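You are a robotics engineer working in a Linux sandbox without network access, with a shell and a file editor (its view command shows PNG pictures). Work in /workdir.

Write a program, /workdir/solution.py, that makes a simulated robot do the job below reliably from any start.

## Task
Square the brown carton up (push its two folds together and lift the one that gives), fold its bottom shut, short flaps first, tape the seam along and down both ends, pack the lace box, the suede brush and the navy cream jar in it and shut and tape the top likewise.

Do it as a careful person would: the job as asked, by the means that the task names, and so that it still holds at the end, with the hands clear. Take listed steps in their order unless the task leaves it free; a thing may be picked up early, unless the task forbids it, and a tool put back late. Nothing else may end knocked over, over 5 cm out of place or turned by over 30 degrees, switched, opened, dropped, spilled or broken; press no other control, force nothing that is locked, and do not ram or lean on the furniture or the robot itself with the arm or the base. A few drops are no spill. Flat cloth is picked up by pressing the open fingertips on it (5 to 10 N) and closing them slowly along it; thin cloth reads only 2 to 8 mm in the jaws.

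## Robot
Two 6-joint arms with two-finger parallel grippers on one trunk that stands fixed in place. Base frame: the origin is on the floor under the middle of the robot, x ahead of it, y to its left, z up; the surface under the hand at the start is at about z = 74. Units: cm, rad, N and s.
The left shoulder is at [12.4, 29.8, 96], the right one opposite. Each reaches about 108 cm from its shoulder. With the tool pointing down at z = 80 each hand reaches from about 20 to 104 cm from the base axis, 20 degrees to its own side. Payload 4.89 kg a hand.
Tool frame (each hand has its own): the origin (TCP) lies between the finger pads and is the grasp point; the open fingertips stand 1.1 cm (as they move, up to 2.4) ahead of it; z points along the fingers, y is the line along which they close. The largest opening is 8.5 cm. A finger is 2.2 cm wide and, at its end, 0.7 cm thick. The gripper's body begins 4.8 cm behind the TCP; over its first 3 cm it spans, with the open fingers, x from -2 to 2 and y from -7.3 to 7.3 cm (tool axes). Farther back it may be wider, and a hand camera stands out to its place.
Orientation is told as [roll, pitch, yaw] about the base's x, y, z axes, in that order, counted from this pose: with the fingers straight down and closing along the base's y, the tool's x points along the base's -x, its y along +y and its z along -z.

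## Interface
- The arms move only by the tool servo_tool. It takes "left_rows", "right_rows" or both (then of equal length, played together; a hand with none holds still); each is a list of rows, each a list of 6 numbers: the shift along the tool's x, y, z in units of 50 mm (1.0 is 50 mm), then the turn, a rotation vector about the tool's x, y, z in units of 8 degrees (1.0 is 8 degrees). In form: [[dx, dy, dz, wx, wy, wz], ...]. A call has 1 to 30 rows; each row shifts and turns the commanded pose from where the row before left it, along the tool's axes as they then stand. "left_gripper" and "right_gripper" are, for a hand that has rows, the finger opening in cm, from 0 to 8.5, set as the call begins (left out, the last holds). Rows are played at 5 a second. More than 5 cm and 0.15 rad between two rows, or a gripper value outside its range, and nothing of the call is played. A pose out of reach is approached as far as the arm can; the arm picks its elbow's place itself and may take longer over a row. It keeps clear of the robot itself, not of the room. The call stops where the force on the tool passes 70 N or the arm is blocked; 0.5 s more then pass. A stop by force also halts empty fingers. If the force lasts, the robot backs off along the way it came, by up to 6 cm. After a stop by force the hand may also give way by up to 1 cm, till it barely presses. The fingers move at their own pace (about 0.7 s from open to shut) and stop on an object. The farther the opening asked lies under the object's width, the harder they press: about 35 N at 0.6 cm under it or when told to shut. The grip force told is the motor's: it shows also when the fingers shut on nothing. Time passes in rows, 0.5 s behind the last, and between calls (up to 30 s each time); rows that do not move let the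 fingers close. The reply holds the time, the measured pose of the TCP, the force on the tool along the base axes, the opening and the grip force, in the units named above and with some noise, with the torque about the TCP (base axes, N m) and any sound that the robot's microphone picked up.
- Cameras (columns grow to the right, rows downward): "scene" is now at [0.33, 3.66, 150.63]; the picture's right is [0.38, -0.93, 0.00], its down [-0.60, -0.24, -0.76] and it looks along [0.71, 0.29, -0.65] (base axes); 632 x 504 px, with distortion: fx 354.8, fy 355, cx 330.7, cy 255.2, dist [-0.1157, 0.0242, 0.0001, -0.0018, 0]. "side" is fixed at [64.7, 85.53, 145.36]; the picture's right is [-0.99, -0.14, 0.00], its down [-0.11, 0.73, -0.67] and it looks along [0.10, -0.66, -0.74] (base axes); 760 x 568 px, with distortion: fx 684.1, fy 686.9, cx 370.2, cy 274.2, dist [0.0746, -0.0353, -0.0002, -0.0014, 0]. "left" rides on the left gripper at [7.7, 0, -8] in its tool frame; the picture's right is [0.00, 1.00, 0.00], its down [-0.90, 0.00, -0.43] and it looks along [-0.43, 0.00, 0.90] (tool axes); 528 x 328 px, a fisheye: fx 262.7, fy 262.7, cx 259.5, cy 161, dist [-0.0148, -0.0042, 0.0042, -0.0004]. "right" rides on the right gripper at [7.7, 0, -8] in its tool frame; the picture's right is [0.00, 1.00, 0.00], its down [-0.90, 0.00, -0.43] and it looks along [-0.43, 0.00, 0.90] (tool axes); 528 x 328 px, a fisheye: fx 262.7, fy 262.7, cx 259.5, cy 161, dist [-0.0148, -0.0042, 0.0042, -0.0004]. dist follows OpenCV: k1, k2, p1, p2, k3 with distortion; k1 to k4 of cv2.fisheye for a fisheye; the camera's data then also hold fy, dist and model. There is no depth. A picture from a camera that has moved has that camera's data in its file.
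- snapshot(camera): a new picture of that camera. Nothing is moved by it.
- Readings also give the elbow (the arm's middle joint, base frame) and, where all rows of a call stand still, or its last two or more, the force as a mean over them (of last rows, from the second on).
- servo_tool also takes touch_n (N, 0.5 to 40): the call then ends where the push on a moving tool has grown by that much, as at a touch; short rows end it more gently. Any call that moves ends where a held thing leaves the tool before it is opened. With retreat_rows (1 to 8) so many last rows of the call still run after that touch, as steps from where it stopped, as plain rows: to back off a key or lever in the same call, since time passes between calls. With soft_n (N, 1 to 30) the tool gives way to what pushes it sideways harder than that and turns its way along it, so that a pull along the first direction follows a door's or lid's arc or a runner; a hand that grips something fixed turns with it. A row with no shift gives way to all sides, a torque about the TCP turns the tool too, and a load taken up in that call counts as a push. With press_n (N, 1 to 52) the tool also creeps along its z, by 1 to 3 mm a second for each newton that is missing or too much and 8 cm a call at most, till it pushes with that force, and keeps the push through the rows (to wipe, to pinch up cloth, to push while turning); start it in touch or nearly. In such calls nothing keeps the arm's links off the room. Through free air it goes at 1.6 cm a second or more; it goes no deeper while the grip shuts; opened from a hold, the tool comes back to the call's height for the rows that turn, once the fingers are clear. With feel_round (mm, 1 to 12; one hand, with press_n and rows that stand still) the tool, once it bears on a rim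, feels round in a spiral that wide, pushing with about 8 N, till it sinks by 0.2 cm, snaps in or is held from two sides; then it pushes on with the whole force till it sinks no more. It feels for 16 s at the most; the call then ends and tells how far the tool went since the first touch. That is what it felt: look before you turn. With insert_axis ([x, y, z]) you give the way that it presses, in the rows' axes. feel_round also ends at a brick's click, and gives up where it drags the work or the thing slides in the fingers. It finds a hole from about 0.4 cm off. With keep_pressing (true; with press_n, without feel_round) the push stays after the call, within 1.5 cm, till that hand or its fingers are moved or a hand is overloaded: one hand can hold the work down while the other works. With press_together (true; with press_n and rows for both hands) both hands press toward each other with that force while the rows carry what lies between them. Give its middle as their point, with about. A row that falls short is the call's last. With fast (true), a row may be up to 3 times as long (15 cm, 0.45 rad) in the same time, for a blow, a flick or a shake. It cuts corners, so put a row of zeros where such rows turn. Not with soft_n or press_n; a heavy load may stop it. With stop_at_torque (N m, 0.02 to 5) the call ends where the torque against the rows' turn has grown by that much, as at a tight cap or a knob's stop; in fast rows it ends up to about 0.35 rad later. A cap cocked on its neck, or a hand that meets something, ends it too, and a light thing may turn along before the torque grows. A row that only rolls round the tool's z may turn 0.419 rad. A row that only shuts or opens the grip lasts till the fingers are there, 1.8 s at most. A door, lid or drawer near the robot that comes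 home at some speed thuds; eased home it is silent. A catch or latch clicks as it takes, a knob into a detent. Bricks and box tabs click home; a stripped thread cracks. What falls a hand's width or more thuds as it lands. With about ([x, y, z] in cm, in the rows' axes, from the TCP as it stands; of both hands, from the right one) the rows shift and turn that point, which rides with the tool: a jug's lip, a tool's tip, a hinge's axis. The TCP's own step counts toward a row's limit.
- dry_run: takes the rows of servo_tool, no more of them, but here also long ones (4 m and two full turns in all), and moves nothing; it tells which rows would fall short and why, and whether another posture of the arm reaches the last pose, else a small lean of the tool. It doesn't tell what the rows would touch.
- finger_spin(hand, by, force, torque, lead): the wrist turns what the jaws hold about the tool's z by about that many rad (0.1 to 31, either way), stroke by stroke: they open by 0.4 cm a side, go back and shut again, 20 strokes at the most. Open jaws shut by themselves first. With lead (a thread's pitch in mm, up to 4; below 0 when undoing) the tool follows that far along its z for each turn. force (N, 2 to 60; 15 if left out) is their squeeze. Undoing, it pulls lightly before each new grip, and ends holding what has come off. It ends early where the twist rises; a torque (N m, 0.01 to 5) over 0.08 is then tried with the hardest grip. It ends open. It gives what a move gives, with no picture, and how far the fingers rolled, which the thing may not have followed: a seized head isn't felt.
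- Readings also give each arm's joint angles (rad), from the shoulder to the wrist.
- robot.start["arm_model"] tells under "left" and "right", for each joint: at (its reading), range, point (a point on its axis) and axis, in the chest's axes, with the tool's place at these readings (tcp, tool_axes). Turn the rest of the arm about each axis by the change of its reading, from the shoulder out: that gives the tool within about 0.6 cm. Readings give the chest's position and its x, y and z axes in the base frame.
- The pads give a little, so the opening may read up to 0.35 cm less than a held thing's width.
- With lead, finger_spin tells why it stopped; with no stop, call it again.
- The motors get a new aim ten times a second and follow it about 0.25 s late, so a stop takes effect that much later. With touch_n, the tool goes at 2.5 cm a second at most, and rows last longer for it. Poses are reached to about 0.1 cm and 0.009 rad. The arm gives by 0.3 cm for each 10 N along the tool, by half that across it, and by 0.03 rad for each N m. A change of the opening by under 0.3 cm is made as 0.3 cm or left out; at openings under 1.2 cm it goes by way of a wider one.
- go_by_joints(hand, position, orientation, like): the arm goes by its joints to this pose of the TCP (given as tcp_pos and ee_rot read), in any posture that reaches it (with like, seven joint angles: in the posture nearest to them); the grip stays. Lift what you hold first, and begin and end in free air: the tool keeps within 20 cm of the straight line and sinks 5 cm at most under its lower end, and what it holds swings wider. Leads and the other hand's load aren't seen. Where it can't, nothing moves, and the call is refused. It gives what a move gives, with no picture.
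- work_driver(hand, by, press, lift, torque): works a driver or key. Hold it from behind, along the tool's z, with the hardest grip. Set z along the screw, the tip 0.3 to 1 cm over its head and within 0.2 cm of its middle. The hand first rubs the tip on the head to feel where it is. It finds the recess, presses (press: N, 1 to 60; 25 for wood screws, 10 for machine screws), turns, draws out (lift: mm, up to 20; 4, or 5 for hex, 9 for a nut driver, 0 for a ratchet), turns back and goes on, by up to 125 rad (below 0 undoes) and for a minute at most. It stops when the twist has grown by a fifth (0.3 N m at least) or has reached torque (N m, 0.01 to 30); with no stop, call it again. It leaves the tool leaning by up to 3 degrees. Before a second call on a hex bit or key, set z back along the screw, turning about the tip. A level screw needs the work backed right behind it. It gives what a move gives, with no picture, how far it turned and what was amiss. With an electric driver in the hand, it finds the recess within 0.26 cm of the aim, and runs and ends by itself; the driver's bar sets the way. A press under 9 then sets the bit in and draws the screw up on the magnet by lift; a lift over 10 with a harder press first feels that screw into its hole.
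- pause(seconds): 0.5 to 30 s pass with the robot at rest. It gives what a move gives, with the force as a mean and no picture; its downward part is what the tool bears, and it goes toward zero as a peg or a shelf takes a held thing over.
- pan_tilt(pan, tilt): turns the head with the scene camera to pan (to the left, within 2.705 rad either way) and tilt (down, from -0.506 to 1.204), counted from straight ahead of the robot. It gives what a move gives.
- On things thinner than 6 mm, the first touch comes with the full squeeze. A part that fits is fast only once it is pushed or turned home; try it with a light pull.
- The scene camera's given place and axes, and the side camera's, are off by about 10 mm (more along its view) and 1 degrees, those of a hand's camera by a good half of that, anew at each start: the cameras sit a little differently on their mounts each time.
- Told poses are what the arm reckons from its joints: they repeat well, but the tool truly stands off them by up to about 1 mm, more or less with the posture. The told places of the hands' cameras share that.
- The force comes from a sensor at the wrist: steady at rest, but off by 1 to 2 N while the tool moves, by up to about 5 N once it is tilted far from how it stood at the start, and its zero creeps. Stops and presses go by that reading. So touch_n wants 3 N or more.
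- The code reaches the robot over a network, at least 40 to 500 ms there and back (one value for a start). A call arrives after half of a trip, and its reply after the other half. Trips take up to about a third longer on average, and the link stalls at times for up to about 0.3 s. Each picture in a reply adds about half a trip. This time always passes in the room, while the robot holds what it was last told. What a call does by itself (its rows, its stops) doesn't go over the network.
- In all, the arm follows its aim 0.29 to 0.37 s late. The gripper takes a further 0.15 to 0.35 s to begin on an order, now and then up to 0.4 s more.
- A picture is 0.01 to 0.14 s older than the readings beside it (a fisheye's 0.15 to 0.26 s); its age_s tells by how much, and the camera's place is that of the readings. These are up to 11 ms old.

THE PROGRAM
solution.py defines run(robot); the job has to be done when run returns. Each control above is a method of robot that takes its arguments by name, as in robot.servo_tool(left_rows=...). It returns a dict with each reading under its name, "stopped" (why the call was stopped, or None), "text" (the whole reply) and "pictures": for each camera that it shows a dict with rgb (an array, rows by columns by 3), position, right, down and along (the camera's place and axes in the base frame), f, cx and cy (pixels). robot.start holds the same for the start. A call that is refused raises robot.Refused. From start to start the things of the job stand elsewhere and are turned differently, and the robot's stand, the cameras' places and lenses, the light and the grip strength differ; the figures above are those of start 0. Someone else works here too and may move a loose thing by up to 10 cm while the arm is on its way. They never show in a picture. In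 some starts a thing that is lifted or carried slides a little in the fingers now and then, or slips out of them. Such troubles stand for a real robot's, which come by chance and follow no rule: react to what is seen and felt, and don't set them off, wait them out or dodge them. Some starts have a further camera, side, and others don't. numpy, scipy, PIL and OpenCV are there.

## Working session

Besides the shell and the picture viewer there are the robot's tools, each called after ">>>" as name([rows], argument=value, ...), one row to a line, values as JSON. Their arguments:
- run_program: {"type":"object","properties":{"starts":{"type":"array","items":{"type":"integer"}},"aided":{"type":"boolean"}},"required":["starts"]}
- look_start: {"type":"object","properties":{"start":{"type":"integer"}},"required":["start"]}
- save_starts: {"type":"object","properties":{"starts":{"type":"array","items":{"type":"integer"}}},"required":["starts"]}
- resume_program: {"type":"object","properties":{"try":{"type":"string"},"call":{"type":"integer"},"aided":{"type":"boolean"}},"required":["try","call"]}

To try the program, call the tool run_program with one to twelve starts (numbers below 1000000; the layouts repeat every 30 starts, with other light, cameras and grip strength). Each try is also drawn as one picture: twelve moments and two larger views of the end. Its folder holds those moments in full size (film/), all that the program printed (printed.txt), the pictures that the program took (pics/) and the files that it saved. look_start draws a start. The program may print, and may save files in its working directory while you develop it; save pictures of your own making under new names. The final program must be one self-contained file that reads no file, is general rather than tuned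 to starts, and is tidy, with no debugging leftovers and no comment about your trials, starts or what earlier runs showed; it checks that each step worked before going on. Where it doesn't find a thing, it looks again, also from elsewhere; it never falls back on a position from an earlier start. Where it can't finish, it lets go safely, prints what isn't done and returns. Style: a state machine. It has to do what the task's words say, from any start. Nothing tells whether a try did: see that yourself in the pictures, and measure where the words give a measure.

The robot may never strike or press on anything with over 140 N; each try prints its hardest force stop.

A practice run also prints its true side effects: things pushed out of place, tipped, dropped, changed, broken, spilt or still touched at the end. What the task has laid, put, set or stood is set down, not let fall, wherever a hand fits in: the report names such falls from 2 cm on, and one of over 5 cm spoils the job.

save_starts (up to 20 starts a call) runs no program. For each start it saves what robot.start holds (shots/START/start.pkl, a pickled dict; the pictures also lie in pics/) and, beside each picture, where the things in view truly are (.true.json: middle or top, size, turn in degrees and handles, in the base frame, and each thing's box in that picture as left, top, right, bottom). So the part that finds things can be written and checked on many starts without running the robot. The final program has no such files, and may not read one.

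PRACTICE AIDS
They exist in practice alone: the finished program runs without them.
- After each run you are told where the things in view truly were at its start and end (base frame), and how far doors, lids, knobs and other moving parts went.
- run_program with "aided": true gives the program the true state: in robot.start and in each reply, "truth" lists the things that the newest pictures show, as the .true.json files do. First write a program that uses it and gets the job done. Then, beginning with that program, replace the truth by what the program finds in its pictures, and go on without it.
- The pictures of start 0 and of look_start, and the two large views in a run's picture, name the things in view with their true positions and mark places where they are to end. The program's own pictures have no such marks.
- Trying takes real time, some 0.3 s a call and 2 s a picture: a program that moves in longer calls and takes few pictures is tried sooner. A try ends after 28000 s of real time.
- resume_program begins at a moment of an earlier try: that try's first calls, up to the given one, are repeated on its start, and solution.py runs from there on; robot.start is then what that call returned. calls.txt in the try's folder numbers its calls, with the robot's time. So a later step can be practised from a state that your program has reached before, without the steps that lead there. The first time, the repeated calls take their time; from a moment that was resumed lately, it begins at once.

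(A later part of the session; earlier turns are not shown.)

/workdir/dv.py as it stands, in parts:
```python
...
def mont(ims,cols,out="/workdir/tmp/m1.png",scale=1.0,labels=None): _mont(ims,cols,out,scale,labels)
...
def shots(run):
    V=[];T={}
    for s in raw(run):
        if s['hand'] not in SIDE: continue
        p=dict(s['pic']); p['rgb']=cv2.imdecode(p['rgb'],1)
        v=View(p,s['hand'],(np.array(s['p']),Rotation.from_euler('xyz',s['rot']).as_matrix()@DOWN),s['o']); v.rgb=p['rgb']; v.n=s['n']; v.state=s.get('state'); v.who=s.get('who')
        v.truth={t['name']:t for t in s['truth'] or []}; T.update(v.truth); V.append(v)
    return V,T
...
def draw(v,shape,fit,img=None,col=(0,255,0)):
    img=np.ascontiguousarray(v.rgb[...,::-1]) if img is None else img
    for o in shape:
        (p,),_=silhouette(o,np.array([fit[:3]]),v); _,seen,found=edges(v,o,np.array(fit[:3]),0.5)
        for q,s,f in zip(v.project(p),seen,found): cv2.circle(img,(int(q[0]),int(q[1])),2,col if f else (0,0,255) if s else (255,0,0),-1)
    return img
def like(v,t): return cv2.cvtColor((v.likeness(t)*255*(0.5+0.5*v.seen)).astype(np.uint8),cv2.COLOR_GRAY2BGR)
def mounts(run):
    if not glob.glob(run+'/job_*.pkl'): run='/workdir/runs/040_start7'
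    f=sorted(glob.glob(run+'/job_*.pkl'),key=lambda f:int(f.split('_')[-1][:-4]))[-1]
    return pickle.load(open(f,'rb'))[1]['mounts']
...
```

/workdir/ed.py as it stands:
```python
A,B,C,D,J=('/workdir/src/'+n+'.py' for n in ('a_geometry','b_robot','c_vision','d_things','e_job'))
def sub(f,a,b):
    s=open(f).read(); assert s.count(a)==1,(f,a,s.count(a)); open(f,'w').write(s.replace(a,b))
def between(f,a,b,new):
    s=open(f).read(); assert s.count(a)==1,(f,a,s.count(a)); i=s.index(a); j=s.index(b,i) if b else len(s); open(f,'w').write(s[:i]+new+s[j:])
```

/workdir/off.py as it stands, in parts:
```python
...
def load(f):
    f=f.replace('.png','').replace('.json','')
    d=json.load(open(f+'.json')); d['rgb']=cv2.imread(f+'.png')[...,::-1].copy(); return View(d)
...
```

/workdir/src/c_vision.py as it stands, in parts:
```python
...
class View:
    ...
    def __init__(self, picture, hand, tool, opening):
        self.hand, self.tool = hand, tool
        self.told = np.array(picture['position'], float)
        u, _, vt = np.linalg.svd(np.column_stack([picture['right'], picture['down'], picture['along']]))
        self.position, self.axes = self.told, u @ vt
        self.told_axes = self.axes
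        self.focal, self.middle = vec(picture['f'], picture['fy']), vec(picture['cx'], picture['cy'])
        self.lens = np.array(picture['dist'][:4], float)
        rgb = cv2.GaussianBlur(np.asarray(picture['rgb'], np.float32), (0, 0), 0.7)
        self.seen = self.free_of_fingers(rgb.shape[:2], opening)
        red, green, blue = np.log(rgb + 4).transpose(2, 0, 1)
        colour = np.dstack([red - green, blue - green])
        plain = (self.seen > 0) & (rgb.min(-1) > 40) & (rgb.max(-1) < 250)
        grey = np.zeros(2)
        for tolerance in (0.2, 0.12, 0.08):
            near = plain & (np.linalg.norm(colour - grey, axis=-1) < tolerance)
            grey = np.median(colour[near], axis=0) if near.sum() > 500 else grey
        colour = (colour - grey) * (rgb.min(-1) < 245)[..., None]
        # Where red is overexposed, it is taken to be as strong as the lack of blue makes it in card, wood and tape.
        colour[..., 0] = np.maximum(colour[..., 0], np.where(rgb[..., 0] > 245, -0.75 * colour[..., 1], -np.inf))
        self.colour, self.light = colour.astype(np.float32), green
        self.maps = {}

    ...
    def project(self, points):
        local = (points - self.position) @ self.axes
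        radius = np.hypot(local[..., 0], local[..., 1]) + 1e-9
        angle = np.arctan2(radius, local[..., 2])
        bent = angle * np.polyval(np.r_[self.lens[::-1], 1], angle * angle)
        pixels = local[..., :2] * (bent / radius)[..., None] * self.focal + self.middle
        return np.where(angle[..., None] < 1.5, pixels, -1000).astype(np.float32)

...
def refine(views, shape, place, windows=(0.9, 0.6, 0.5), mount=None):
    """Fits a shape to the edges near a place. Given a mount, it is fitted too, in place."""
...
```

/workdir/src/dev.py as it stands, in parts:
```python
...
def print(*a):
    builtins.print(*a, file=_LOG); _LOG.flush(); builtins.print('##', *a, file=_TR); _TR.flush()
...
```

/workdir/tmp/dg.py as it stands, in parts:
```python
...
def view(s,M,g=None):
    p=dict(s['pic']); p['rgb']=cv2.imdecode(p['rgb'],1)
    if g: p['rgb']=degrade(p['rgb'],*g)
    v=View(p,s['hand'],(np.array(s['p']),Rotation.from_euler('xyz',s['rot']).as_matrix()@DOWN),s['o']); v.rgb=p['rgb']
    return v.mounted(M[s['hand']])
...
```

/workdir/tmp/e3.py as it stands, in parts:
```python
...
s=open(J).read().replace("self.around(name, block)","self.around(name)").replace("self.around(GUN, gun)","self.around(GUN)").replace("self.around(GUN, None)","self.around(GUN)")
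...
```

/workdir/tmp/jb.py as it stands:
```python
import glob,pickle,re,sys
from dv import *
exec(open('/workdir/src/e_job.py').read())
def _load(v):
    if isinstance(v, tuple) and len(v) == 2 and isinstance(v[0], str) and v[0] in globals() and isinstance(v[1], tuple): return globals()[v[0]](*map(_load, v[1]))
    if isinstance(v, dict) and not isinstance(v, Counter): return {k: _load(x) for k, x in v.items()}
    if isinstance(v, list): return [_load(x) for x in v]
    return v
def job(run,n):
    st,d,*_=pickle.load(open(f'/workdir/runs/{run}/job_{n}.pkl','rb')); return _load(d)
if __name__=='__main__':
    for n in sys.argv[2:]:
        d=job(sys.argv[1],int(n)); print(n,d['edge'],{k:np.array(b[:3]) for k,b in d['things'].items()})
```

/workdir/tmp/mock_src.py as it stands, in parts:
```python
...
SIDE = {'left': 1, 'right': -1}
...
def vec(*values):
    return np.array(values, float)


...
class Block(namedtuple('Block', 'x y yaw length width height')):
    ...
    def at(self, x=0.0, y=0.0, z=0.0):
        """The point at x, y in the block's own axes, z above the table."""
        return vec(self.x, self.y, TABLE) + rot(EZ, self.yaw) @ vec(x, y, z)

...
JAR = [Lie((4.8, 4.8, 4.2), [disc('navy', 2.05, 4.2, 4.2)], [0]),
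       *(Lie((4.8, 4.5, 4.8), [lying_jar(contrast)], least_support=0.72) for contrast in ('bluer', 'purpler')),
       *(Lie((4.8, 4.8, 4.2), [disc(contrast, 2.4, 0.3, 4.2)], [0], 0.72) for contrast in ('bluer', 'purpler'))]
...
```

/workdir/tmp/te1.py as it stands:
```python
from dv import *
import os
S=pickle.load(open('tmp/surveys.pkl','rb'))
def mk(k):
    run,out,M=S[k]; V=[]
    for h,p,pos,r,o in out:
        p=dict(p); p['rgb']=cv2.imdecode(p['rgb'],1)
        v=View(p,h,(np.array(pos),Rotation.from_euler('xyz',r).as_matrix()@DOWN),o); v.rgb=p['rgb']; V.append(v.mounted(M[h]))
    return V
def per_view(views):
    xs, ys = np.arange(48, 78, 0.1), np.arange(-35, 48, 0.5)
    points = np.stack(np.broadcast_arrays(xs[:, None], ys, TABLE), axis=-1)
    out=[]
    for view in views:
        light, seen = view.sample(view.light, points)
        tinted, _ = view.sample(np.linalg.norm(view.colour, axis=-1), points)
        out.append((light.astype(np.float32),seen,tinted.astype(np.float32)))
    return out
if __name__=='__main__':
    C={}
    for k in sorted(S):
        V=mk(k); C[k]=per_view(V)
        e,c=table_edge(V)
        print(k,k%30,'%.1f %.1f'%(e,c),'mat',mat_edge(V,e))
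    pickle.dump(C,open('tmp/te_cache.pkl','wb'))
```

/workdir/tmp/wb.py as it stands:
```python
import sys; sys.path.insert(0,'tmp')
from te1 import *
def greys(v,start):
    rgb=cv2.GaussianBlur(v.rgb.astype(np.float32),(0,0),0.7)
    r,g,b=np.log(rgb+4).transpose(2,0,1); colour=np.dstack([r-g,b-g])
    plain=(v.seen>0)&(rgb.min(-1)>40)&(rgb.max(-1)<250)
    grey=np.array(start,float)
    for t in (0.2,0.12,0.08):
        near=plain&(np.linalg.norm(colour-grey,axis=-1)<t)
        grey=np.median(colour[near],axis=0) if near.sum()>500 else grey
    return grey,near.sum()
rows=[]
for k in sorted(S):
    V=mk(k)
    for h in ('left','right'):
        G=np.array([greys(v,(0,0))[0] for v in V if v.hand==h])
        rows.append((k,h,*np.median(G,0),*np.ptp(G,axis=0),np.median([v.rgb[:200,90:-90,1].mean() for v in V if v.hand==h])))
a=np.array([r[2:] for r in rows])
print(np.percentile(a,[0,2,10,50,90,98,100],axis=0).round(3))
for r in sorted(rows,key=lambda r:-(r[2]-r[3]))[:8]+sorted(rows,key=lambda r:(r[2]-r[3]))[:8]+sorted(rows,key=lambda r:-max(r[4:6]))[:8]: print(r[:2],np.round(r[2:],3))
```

View /workdir/tmp/wb.png

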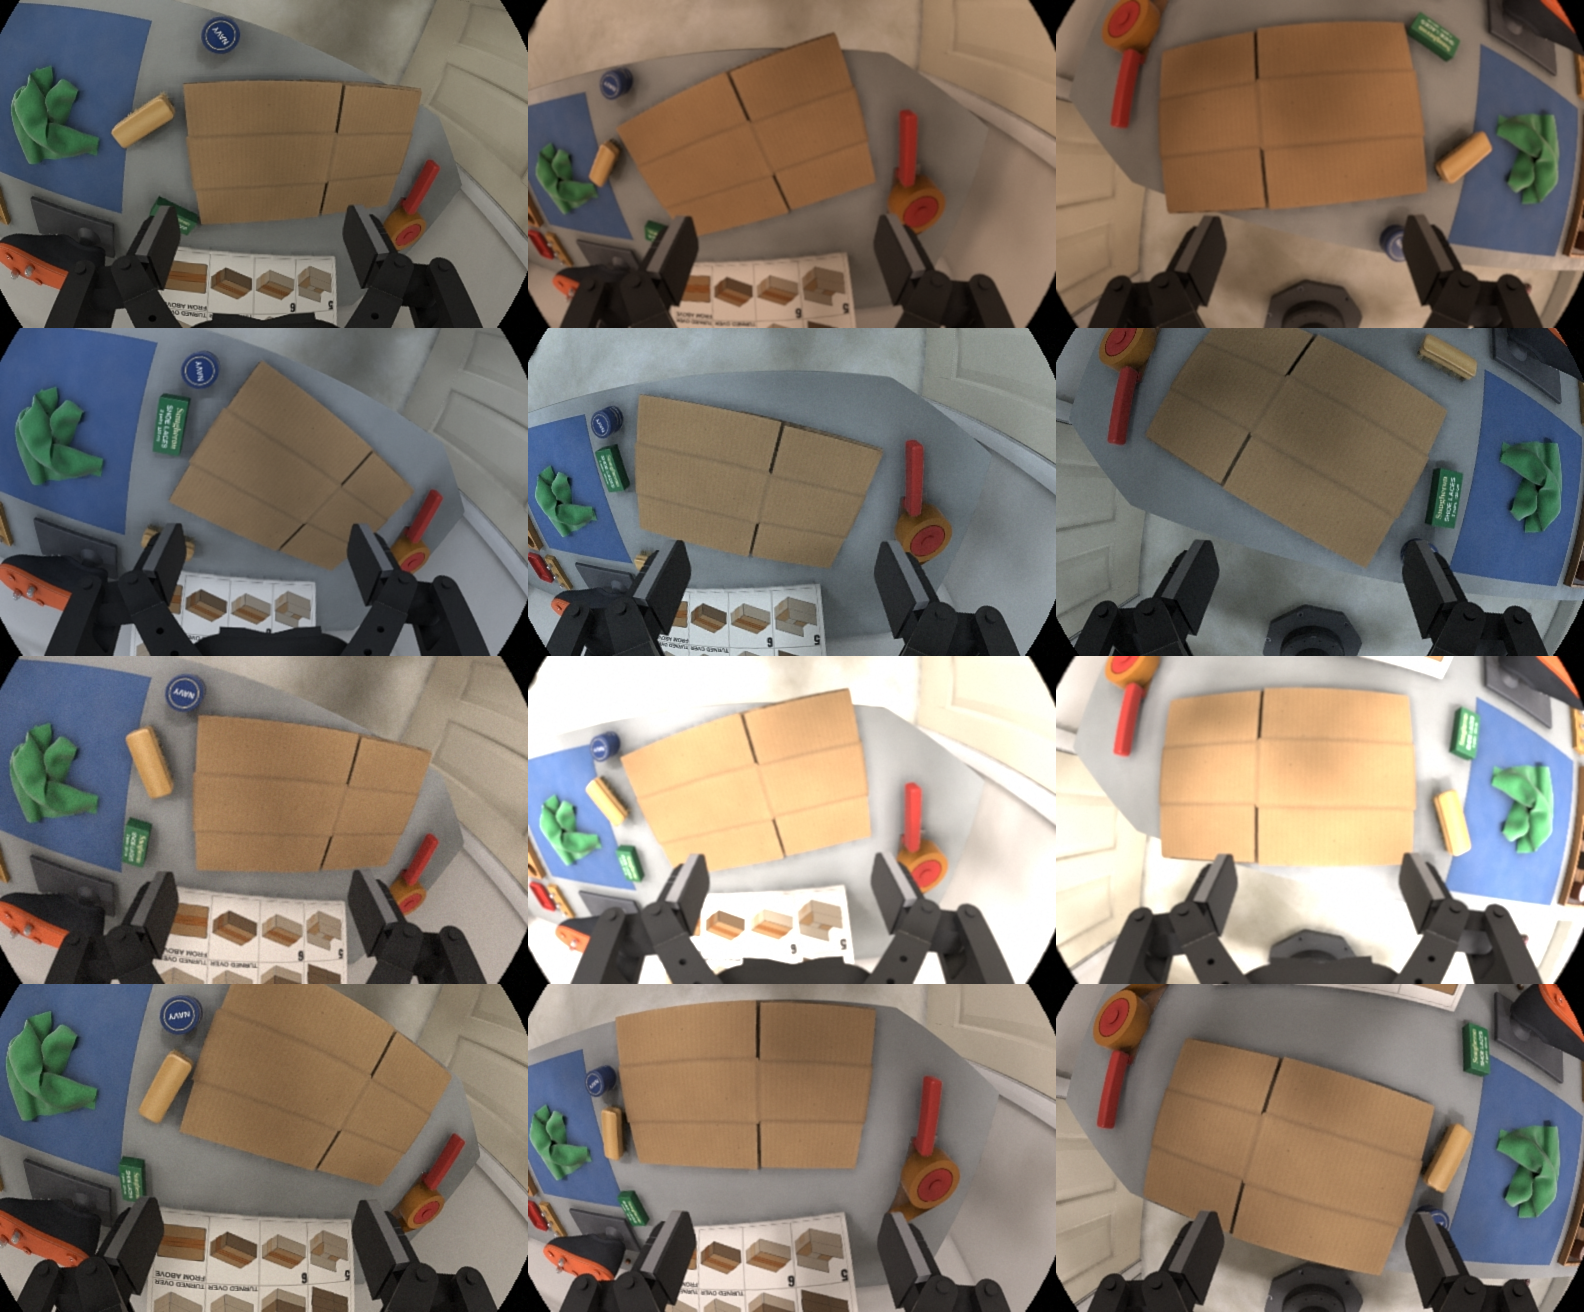

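```bash
cd /workdir && cat > tmp/wb3.py <<'EOF'
import sys; sys.path.insert(0,'tmp')
from te1 import *
exec(open('tmp/wb.py').read().split('rows=[]')[0].split('import *\n')[1])
D=[]
for k in sorted(S):
    for v in mk(k):
        rgb=cv2.GaussianBlur(v.rgb.astype(np.float32),(0,0),0.7)
        r,g,b=np.log(rgb+4).transpose(2,0,1); colour=np.dstack([r-g,b-g])
        m=(v.seen==0)&(rgb.min(-1)>8)
        f=np.median(colour[m],axis=0)
        gr=greys(v,(0,0))[0]
        D.append((*gr,*f,*(f-gr),*(greys(v,f)[0]-gr)))
D=np.array(D); print(np.percentile(D,[0,2,10,50,90,98,100],axis=0).round(3))
print(np.polyfit(D[:,0],D[:,2],1),np.polyfit(D[:,1],D[:,3],1))
EOF
PYTHONPATH=.:$PYTHONPATH python3 tmp/wb3.py
```

```text
[[-0.09 -0.16 -0.06 -0.22 -0.   -0.06 -0.   -0.  ]
 [-0.04 -0.12 -0.02 -0.15  0.01 -0.04 -0.   -0.  ]
 [-0.01 -0.08  0.01 -0.1   0.01 -0.04  0.   -0.  ]
 [ 0.03 -0.03  0.05 -0.05  0.02 -0.02  0.   -0.  ]
 [ 0.08  0.01  0.1  -0.    0.03 -0.    0.    0.  ]
 [ 0.12  0.03  0.15  0.02  0.04  0.01  0.    0.  ]
 [ 0.16  0.06  0.22  0.06  0.05  0.03  0.    0.  ]]
[1.04 0.02] [ 1.01 -0.02]
```

```bash
cd /workdir && cat > tmp/wb4.py <<'EOF'
import sys; sys.path.insert(0,'tmp')
from dg import *
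def greys(v,new):
    rgb=cv2.GaussianBlur(v.rgb.astype(np.float32),(0,0),0.7)
    r,g,b=np.log(rgb+4).transpose(2,0,1); colour=np.dstack([r-g,b-g])
    plain=(v.seen>0)&(rgb.min(-1)>40)&(rgb.max(-1)<250)
    grey=np.median(colour[(v.seen==0)&(rgb.min(-1)>8)],axis=0) if new else np.zeros(2)
    g0=grey
    for t in (0.12,0.08) if new else (0.2,0.12,0.08):
        near=plain&(np.linalg.norm(colour-grey,axis=-1)<t)
        grey=np.median(colour[near],axis=0) if near.sum()>500 else grey
    return grey,g0
for run in sorted(glob.glob('/workdir/runs/064_*')):
    M=mounts(run); R=[s for s in raw(run) if s['hand']=='left']
    A=np.array([np.r_[greys(v,0)[0],greys(v,1)[0],greys(v,1)[1]] for v in (view(s,M) for s in R)])
    med=np.median(A[:,:2],0)
    e=[np.linalg.norm(A[:,i:i+2]-med,axis=1) for i in (0,2,4)]
    print(run[-8:],len(R),med.round(2),'old %.3f %.3f  new %.3f %.3f  fingers %.3f %.3f'%tuple(x for y in e for x in (y.max(),np.percentile(y,90))),R[e[0].argmax()]['state'],R[e[1].argmax()]['state'],R[e[2].argmax()]['state'])
EOF
PYTHONPATH=.:$PYTHONPATH python3 tmp/wb4.py
```

```text
start144 48 [ 0.06 -0.04] old 0.032 0.026  new 0.032 0.026  fingers 0.053 0.039 pack pack return_gun
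start145 53 [ 0.16 -0.15] old 0.029 0.019  new 0.029 0.024  fingers 0.101 0.076 pack pack return_gun
start146 50 [ 0.09 -0.08] old 0.035 0.028  new 0.035 0.028  fingers 0.069 0.045 pack pack gather
start147 24 [ 0.02 -0.03] old 0.017 0.007  new 0.017 0.007  fingers 0.054 0.049 survey survey survey
start148 51 [-0.    0.01] old 0.037 0.035  new 0.037 0.035  fingers 0.052 0.033 pack pack return_gun
start149 53 [ 0.02 -0.06] old 0.024 0.021  new 0.024 0.021  fingers 0.046 0.042 pack pack take_gun
start157 90 [ 0.02 -0.01] old 0.031 0.021  new 0.032 0.021  fingers 0.053 0.045 stand stand pack
start159 54 [ 0.09 -0.11] old 0.036 0.028  new 0.036 0.027  fingers 0.063 0.047 stand stand pack
start164 48 [-0.    0.02] old 0.032 0.028  new 0.032 0.028  fingers 0.041 0.028 pack pack return_gun
start167 52 [ 0.09 -0.11] old 0.029 0.021  new 0.029 0.021  fingers 0.069 0.044 pack pack return_gun
start172 61 [ 0.03 -0.01] old 0.037 0.030  new 0.037 0.030  fingers 0.050 0.030 pack pack return_gun
start174 48 [-0.01 -0.02] old 0.032 0.029  new 0.032 0.029  fingers 0.045 0.029 pack pack return_gun
```

```bash
cd /workdir && cat > tmp/e136.py <<'EOF'
from ed import *
sub(C,"""        grey = np.zeros(2)
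        for tolerance in (0.2, 0.12, 0.08):
""","""        grey = np.median(colour[(self.seen == 0) & (rgb.min(-1) > 5)], axis=0)  # first that of the grey fingers
        for tolerance in (0.15, 0.1, 0.08):
""")
EOF
PYTHONPATH=. python3 tmp/e136.py; cat tmp/jr1.py; cat tmp/jb.py; cat dv.py; ls runs/*/shots.pkl | wc -l; nproc
```

```text
import sys; sys.path.insert(0,'tmp')
from dg import *
ims=[]
for run,n,g in (('064_start144',213,None),('064_start144',230,None),('064_start159',265,None),('064_start159',265,(1,0,1.2,5)),('064_start144',198,(235/112,0,0,1))):
    s=[s for s in raw('runs/'+run) if s['n']==n][0]; M=mounts('runs/'+run); v=view(s,M,g)
    d=job(run,max(int(f.split('_')[-1][:-4]) for f in glob.glob(f'runs/{run}/job_*.pkl') if int(f.split('_')[-1][:-4])<n))
    nm='navy cream jar' if n!=198 else 'suede brush'; b=d['things'][nm]; sh=ITEMS[nm].lies[0].shape
    f=refine([v],sh,np.array(b[:3])); c=v.project(b.at(z=4)[None])[0].astype(int); print(f)
    crop=lambda im: cv2.resize(cv2.getRectSubPix(im,(150,150),(float(c[0]),float(c[1]))),None,fx=2,fy=2)
    ims+=[crop(draw(v,sh,f)),crop(like(v,sh[0].tint))]
mont(ims[0::2]+ims[1::2],5)
import glob,pickle,re,sys
from dv import *
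exec(open('/workdir/src/e_job.py').read())
def _load(v):
    if isinstance(v, tuple) and len(v) == 2 and isinstance(v[0], str) and v[0] in globals() and isinstance(v[1], tuple): return globals()[v[0]](*map(_load, v[1]))
    if isinstance(v, dict) and not isinstance(v, Counter): return {k: _load(x) for k, x in v.items()}
    if isinstance(v, list): return [_load(x) for x in v]
    return v
def job(run,n):
    st,d,*_=pickle.load(open(f'/workdir/runs/{run}/job_{n}.pkl','rb')); return _load(d)
if __name__=='__main__':
    for n in sys.argv[2:]:
        d=job(sys.argv[1],int(n)); print(n,d['edge'],{k:np.array(b[:3]) for k,b in d['things'].items()})
# offline vision helpers
import glob,pickle,sys,time
for f in ('a_geometry','b_robot','c_vision','d_things'): exec(open(f'/workdir/src/{f}.py').read())
np.set_printoptions(precision=2,suppress=True,linewidth=170)
from mont import mont as _mont
def mont(ims,cols,out="/workdir/tmp/m1.png",scale=1.0,labels=None): _mont(ims,cols,out,scale,labels)
def raw(run):
    f=open(run+'/shots.pkl','rb'); out=[]
    while True:
        try: x=pickle.load(f)
        except EOFError: return out
        out+=x if isinstance(x,list) else [x]
def shots(run):
    V=[];T={}
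    for s in raw(run):
        if s['hand'] not in SIDE: continue
        p=dict(s['pic']); p['rgb']=cv2.imdecode(p['rgb'],1)
        v=View(p,s['hand'],(np.array(s['p']),Rotation.from_euler('xyz',s['rot']).as_matrix()@DOWN),s['o']); v.rgb=p['rgb']; v.n=s['n']; v.state=s.get('state'); v.who=s.get('who')
        v.truth={t['name']:t for t in s['truth'] or []}; T.update(v.truth); V.append(v)
    return V,T
def flat_truth(T):
    t=T['brown carton inside']; a=t['yaw']+90
    return np.r_[(np.array(t['top'])+rot(EZ,a)@vec(4.45,-8.5,0))[:2],a]
def draw(v,shape,fit,img=None,col=(0,255,0)):
    img=np.ascontiguousarray(v.rgb[...,::-1]) if img is None else img
    for o in shape:
        (p,),_=silhouette(o,np.array([fit[:3]]),v); _,seen,found=edges(v,o,np.array(fit[:3]),0.5)
        for q,s,f in zip(v.project(p),seen,found): cv2.circle(img,(int(q[0]),int(q[1])),2,col if f else (0,0,255) if s else (255,0,0),-1)
    return img
def like(v,t): return cv2.cvtColor((v.likeness(t)*255*(0.5+0.5*v.seen)).astype(np.uint8),cv2.COLOR_GRAY2BGR)
def mounts(run):
    if not glob.glob(run+'/job_*.pkl'): run='/workdir/runs/040_start7'
    f=sorted(glob.glob(run+'/job_*.pkl'),key=lambda f:int(f.split('_')[-1][:-4]))[-1]
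    return pickle.load(open(f,'rb'))[1]['mounts']
def views(run):
    run=sorted(glob.glob('/workdir/runs/'+run+'*'))[-1]; V,T=shots(run); M=mounts(run)
    return {v.n:v.mounted(M[v.hand]) for v in V}
143
2
```

```bash
cd /workdir && cat > tmp/jr2.py <<'EOF'
import sys; sys.path.insert(0,'tmp')
from dg import *
out=[]
for run in sorted(glob.glob('/workdir/runs/06[0-4]_*')+glob.glob('/workdir/runs/05[5-9]_*')):
    name=run.split('/')[-1]
    ns=sorted(int(f.split('_')[-1][:-4]) for f in glob.glob(run+'/job_*.pkl'))
    if not ns or not os.path.exists(run+'/shots.pkl'): continue
    M=mounts(run)
    for s in raw(run):
        if s['hand'] not in SIDE or s['state'] not in('pack','gather','align') or s['n']<=ns[0]: continue
        try: d=job(name,max(n for n in ns if n<s['n']))
        except Exception as e: continue
        b=d['things'].get('navy cream jar')
        if b is None or b.height>4.5 or 'navy cream jar' in d.get('fallen',()): continue
        v=view(s,M)
        if np.linalg.norm(v.project(b.at(z=3)[None])[0]-(264,130))>130 or np.linalg.norm(v.position-b.at(z=3))>45: continue
        f=refine([v],JAR[0].shape,np.array(b[:3]))
        if f.support>0.3: out.append((name,s,M,f,'navy cream jar' in d['packed']))
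pickle.dump(out,open('tmp/jars.pkl','wb'))
sup=np.array([o[3].support for o in out]); print(len(out),np.percentile(sup,[0,2,5,10,25,50]))
for o in sorted(out,key=lambda o:o[3].support)[:15]: print(o[0],o[1]['n'],o[1]['who'],o[3].support,o[4])
EOF
time PYTHONPATH=.:$PYTHONPATH python3 tmp/jr2.py
```

```text
243 [0.5  0.64 0.67 0.75 0.83 0.95]
060_start131 218 look:871>picture:852>picture:364 0.5 False
062_start133 235 look:886>picture:867>picture:365 0.5 False
056_start52 52 look:860>picture:841>picture:361 0.6 False
056_start52 54 look:860>picture:841>picture:361 0.6 False
062_start132 287 pick:1187>picture:867>picture:365 0.6 False
056_start54 219 look:860>picture:841>picture:361 0.65 False
060_start122 64 look:871>picture:852>picture:364 0.65 False
060_start128 232 look:871>picture:852>picture:364 0.65 False
062_start141 264 pick:1187>picture:867>picture:365 0.65 False
064_start144 213 look:890>picture:871>picture:365 0.65 False
064_start144 230 pick:1208>picture:871>picture:365 0.65 False
064_start174 216 look:890>picture:871>picture:365 0.65 False
062_start138 63 look:886>picture:867>picture:365 0.6666666666666666 False
056_start37 252 look:860>picture:841>picture:361 0.7 False
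058_start42 41 pick:1155>picture:842>picture:362 0.7 False
real	1m25.674s
user	1m23.702s
sys	0m1.668s
```

```bash
cd /workdir && cat > tmp/jr3.py <<'EOF'
import sys; sys.path.insert(0,'tmp')
from dg import *
O=sorted(pickle.load(open('tmp/jars.pkl','rb')),key=lambda o:o[3].support)
ims=[];ms=[];ls=[]
for name,s,M,f,_ in O[:14]:
    v=view(s,M); c=v.project(vec(f.x,f.y,78)[None])[0]
    crop=lambda im: cv2.resize(cv2.getRectSubPix(im,(110,110),(float(c[0]),float(c[1]))),None,fx=2,fy=2)
    ims.append(crop(draw(v,JAR[0].shape,f))); ms.append(crop(like(v,'navy')))
mont(ims[:7]+ms[:7]+ims[7:]+ms[7:],7)
EOF
PYTHONPATH=.:$PYTHONPATH python3 tmp/jr3.py
```

```text
(no output)
```

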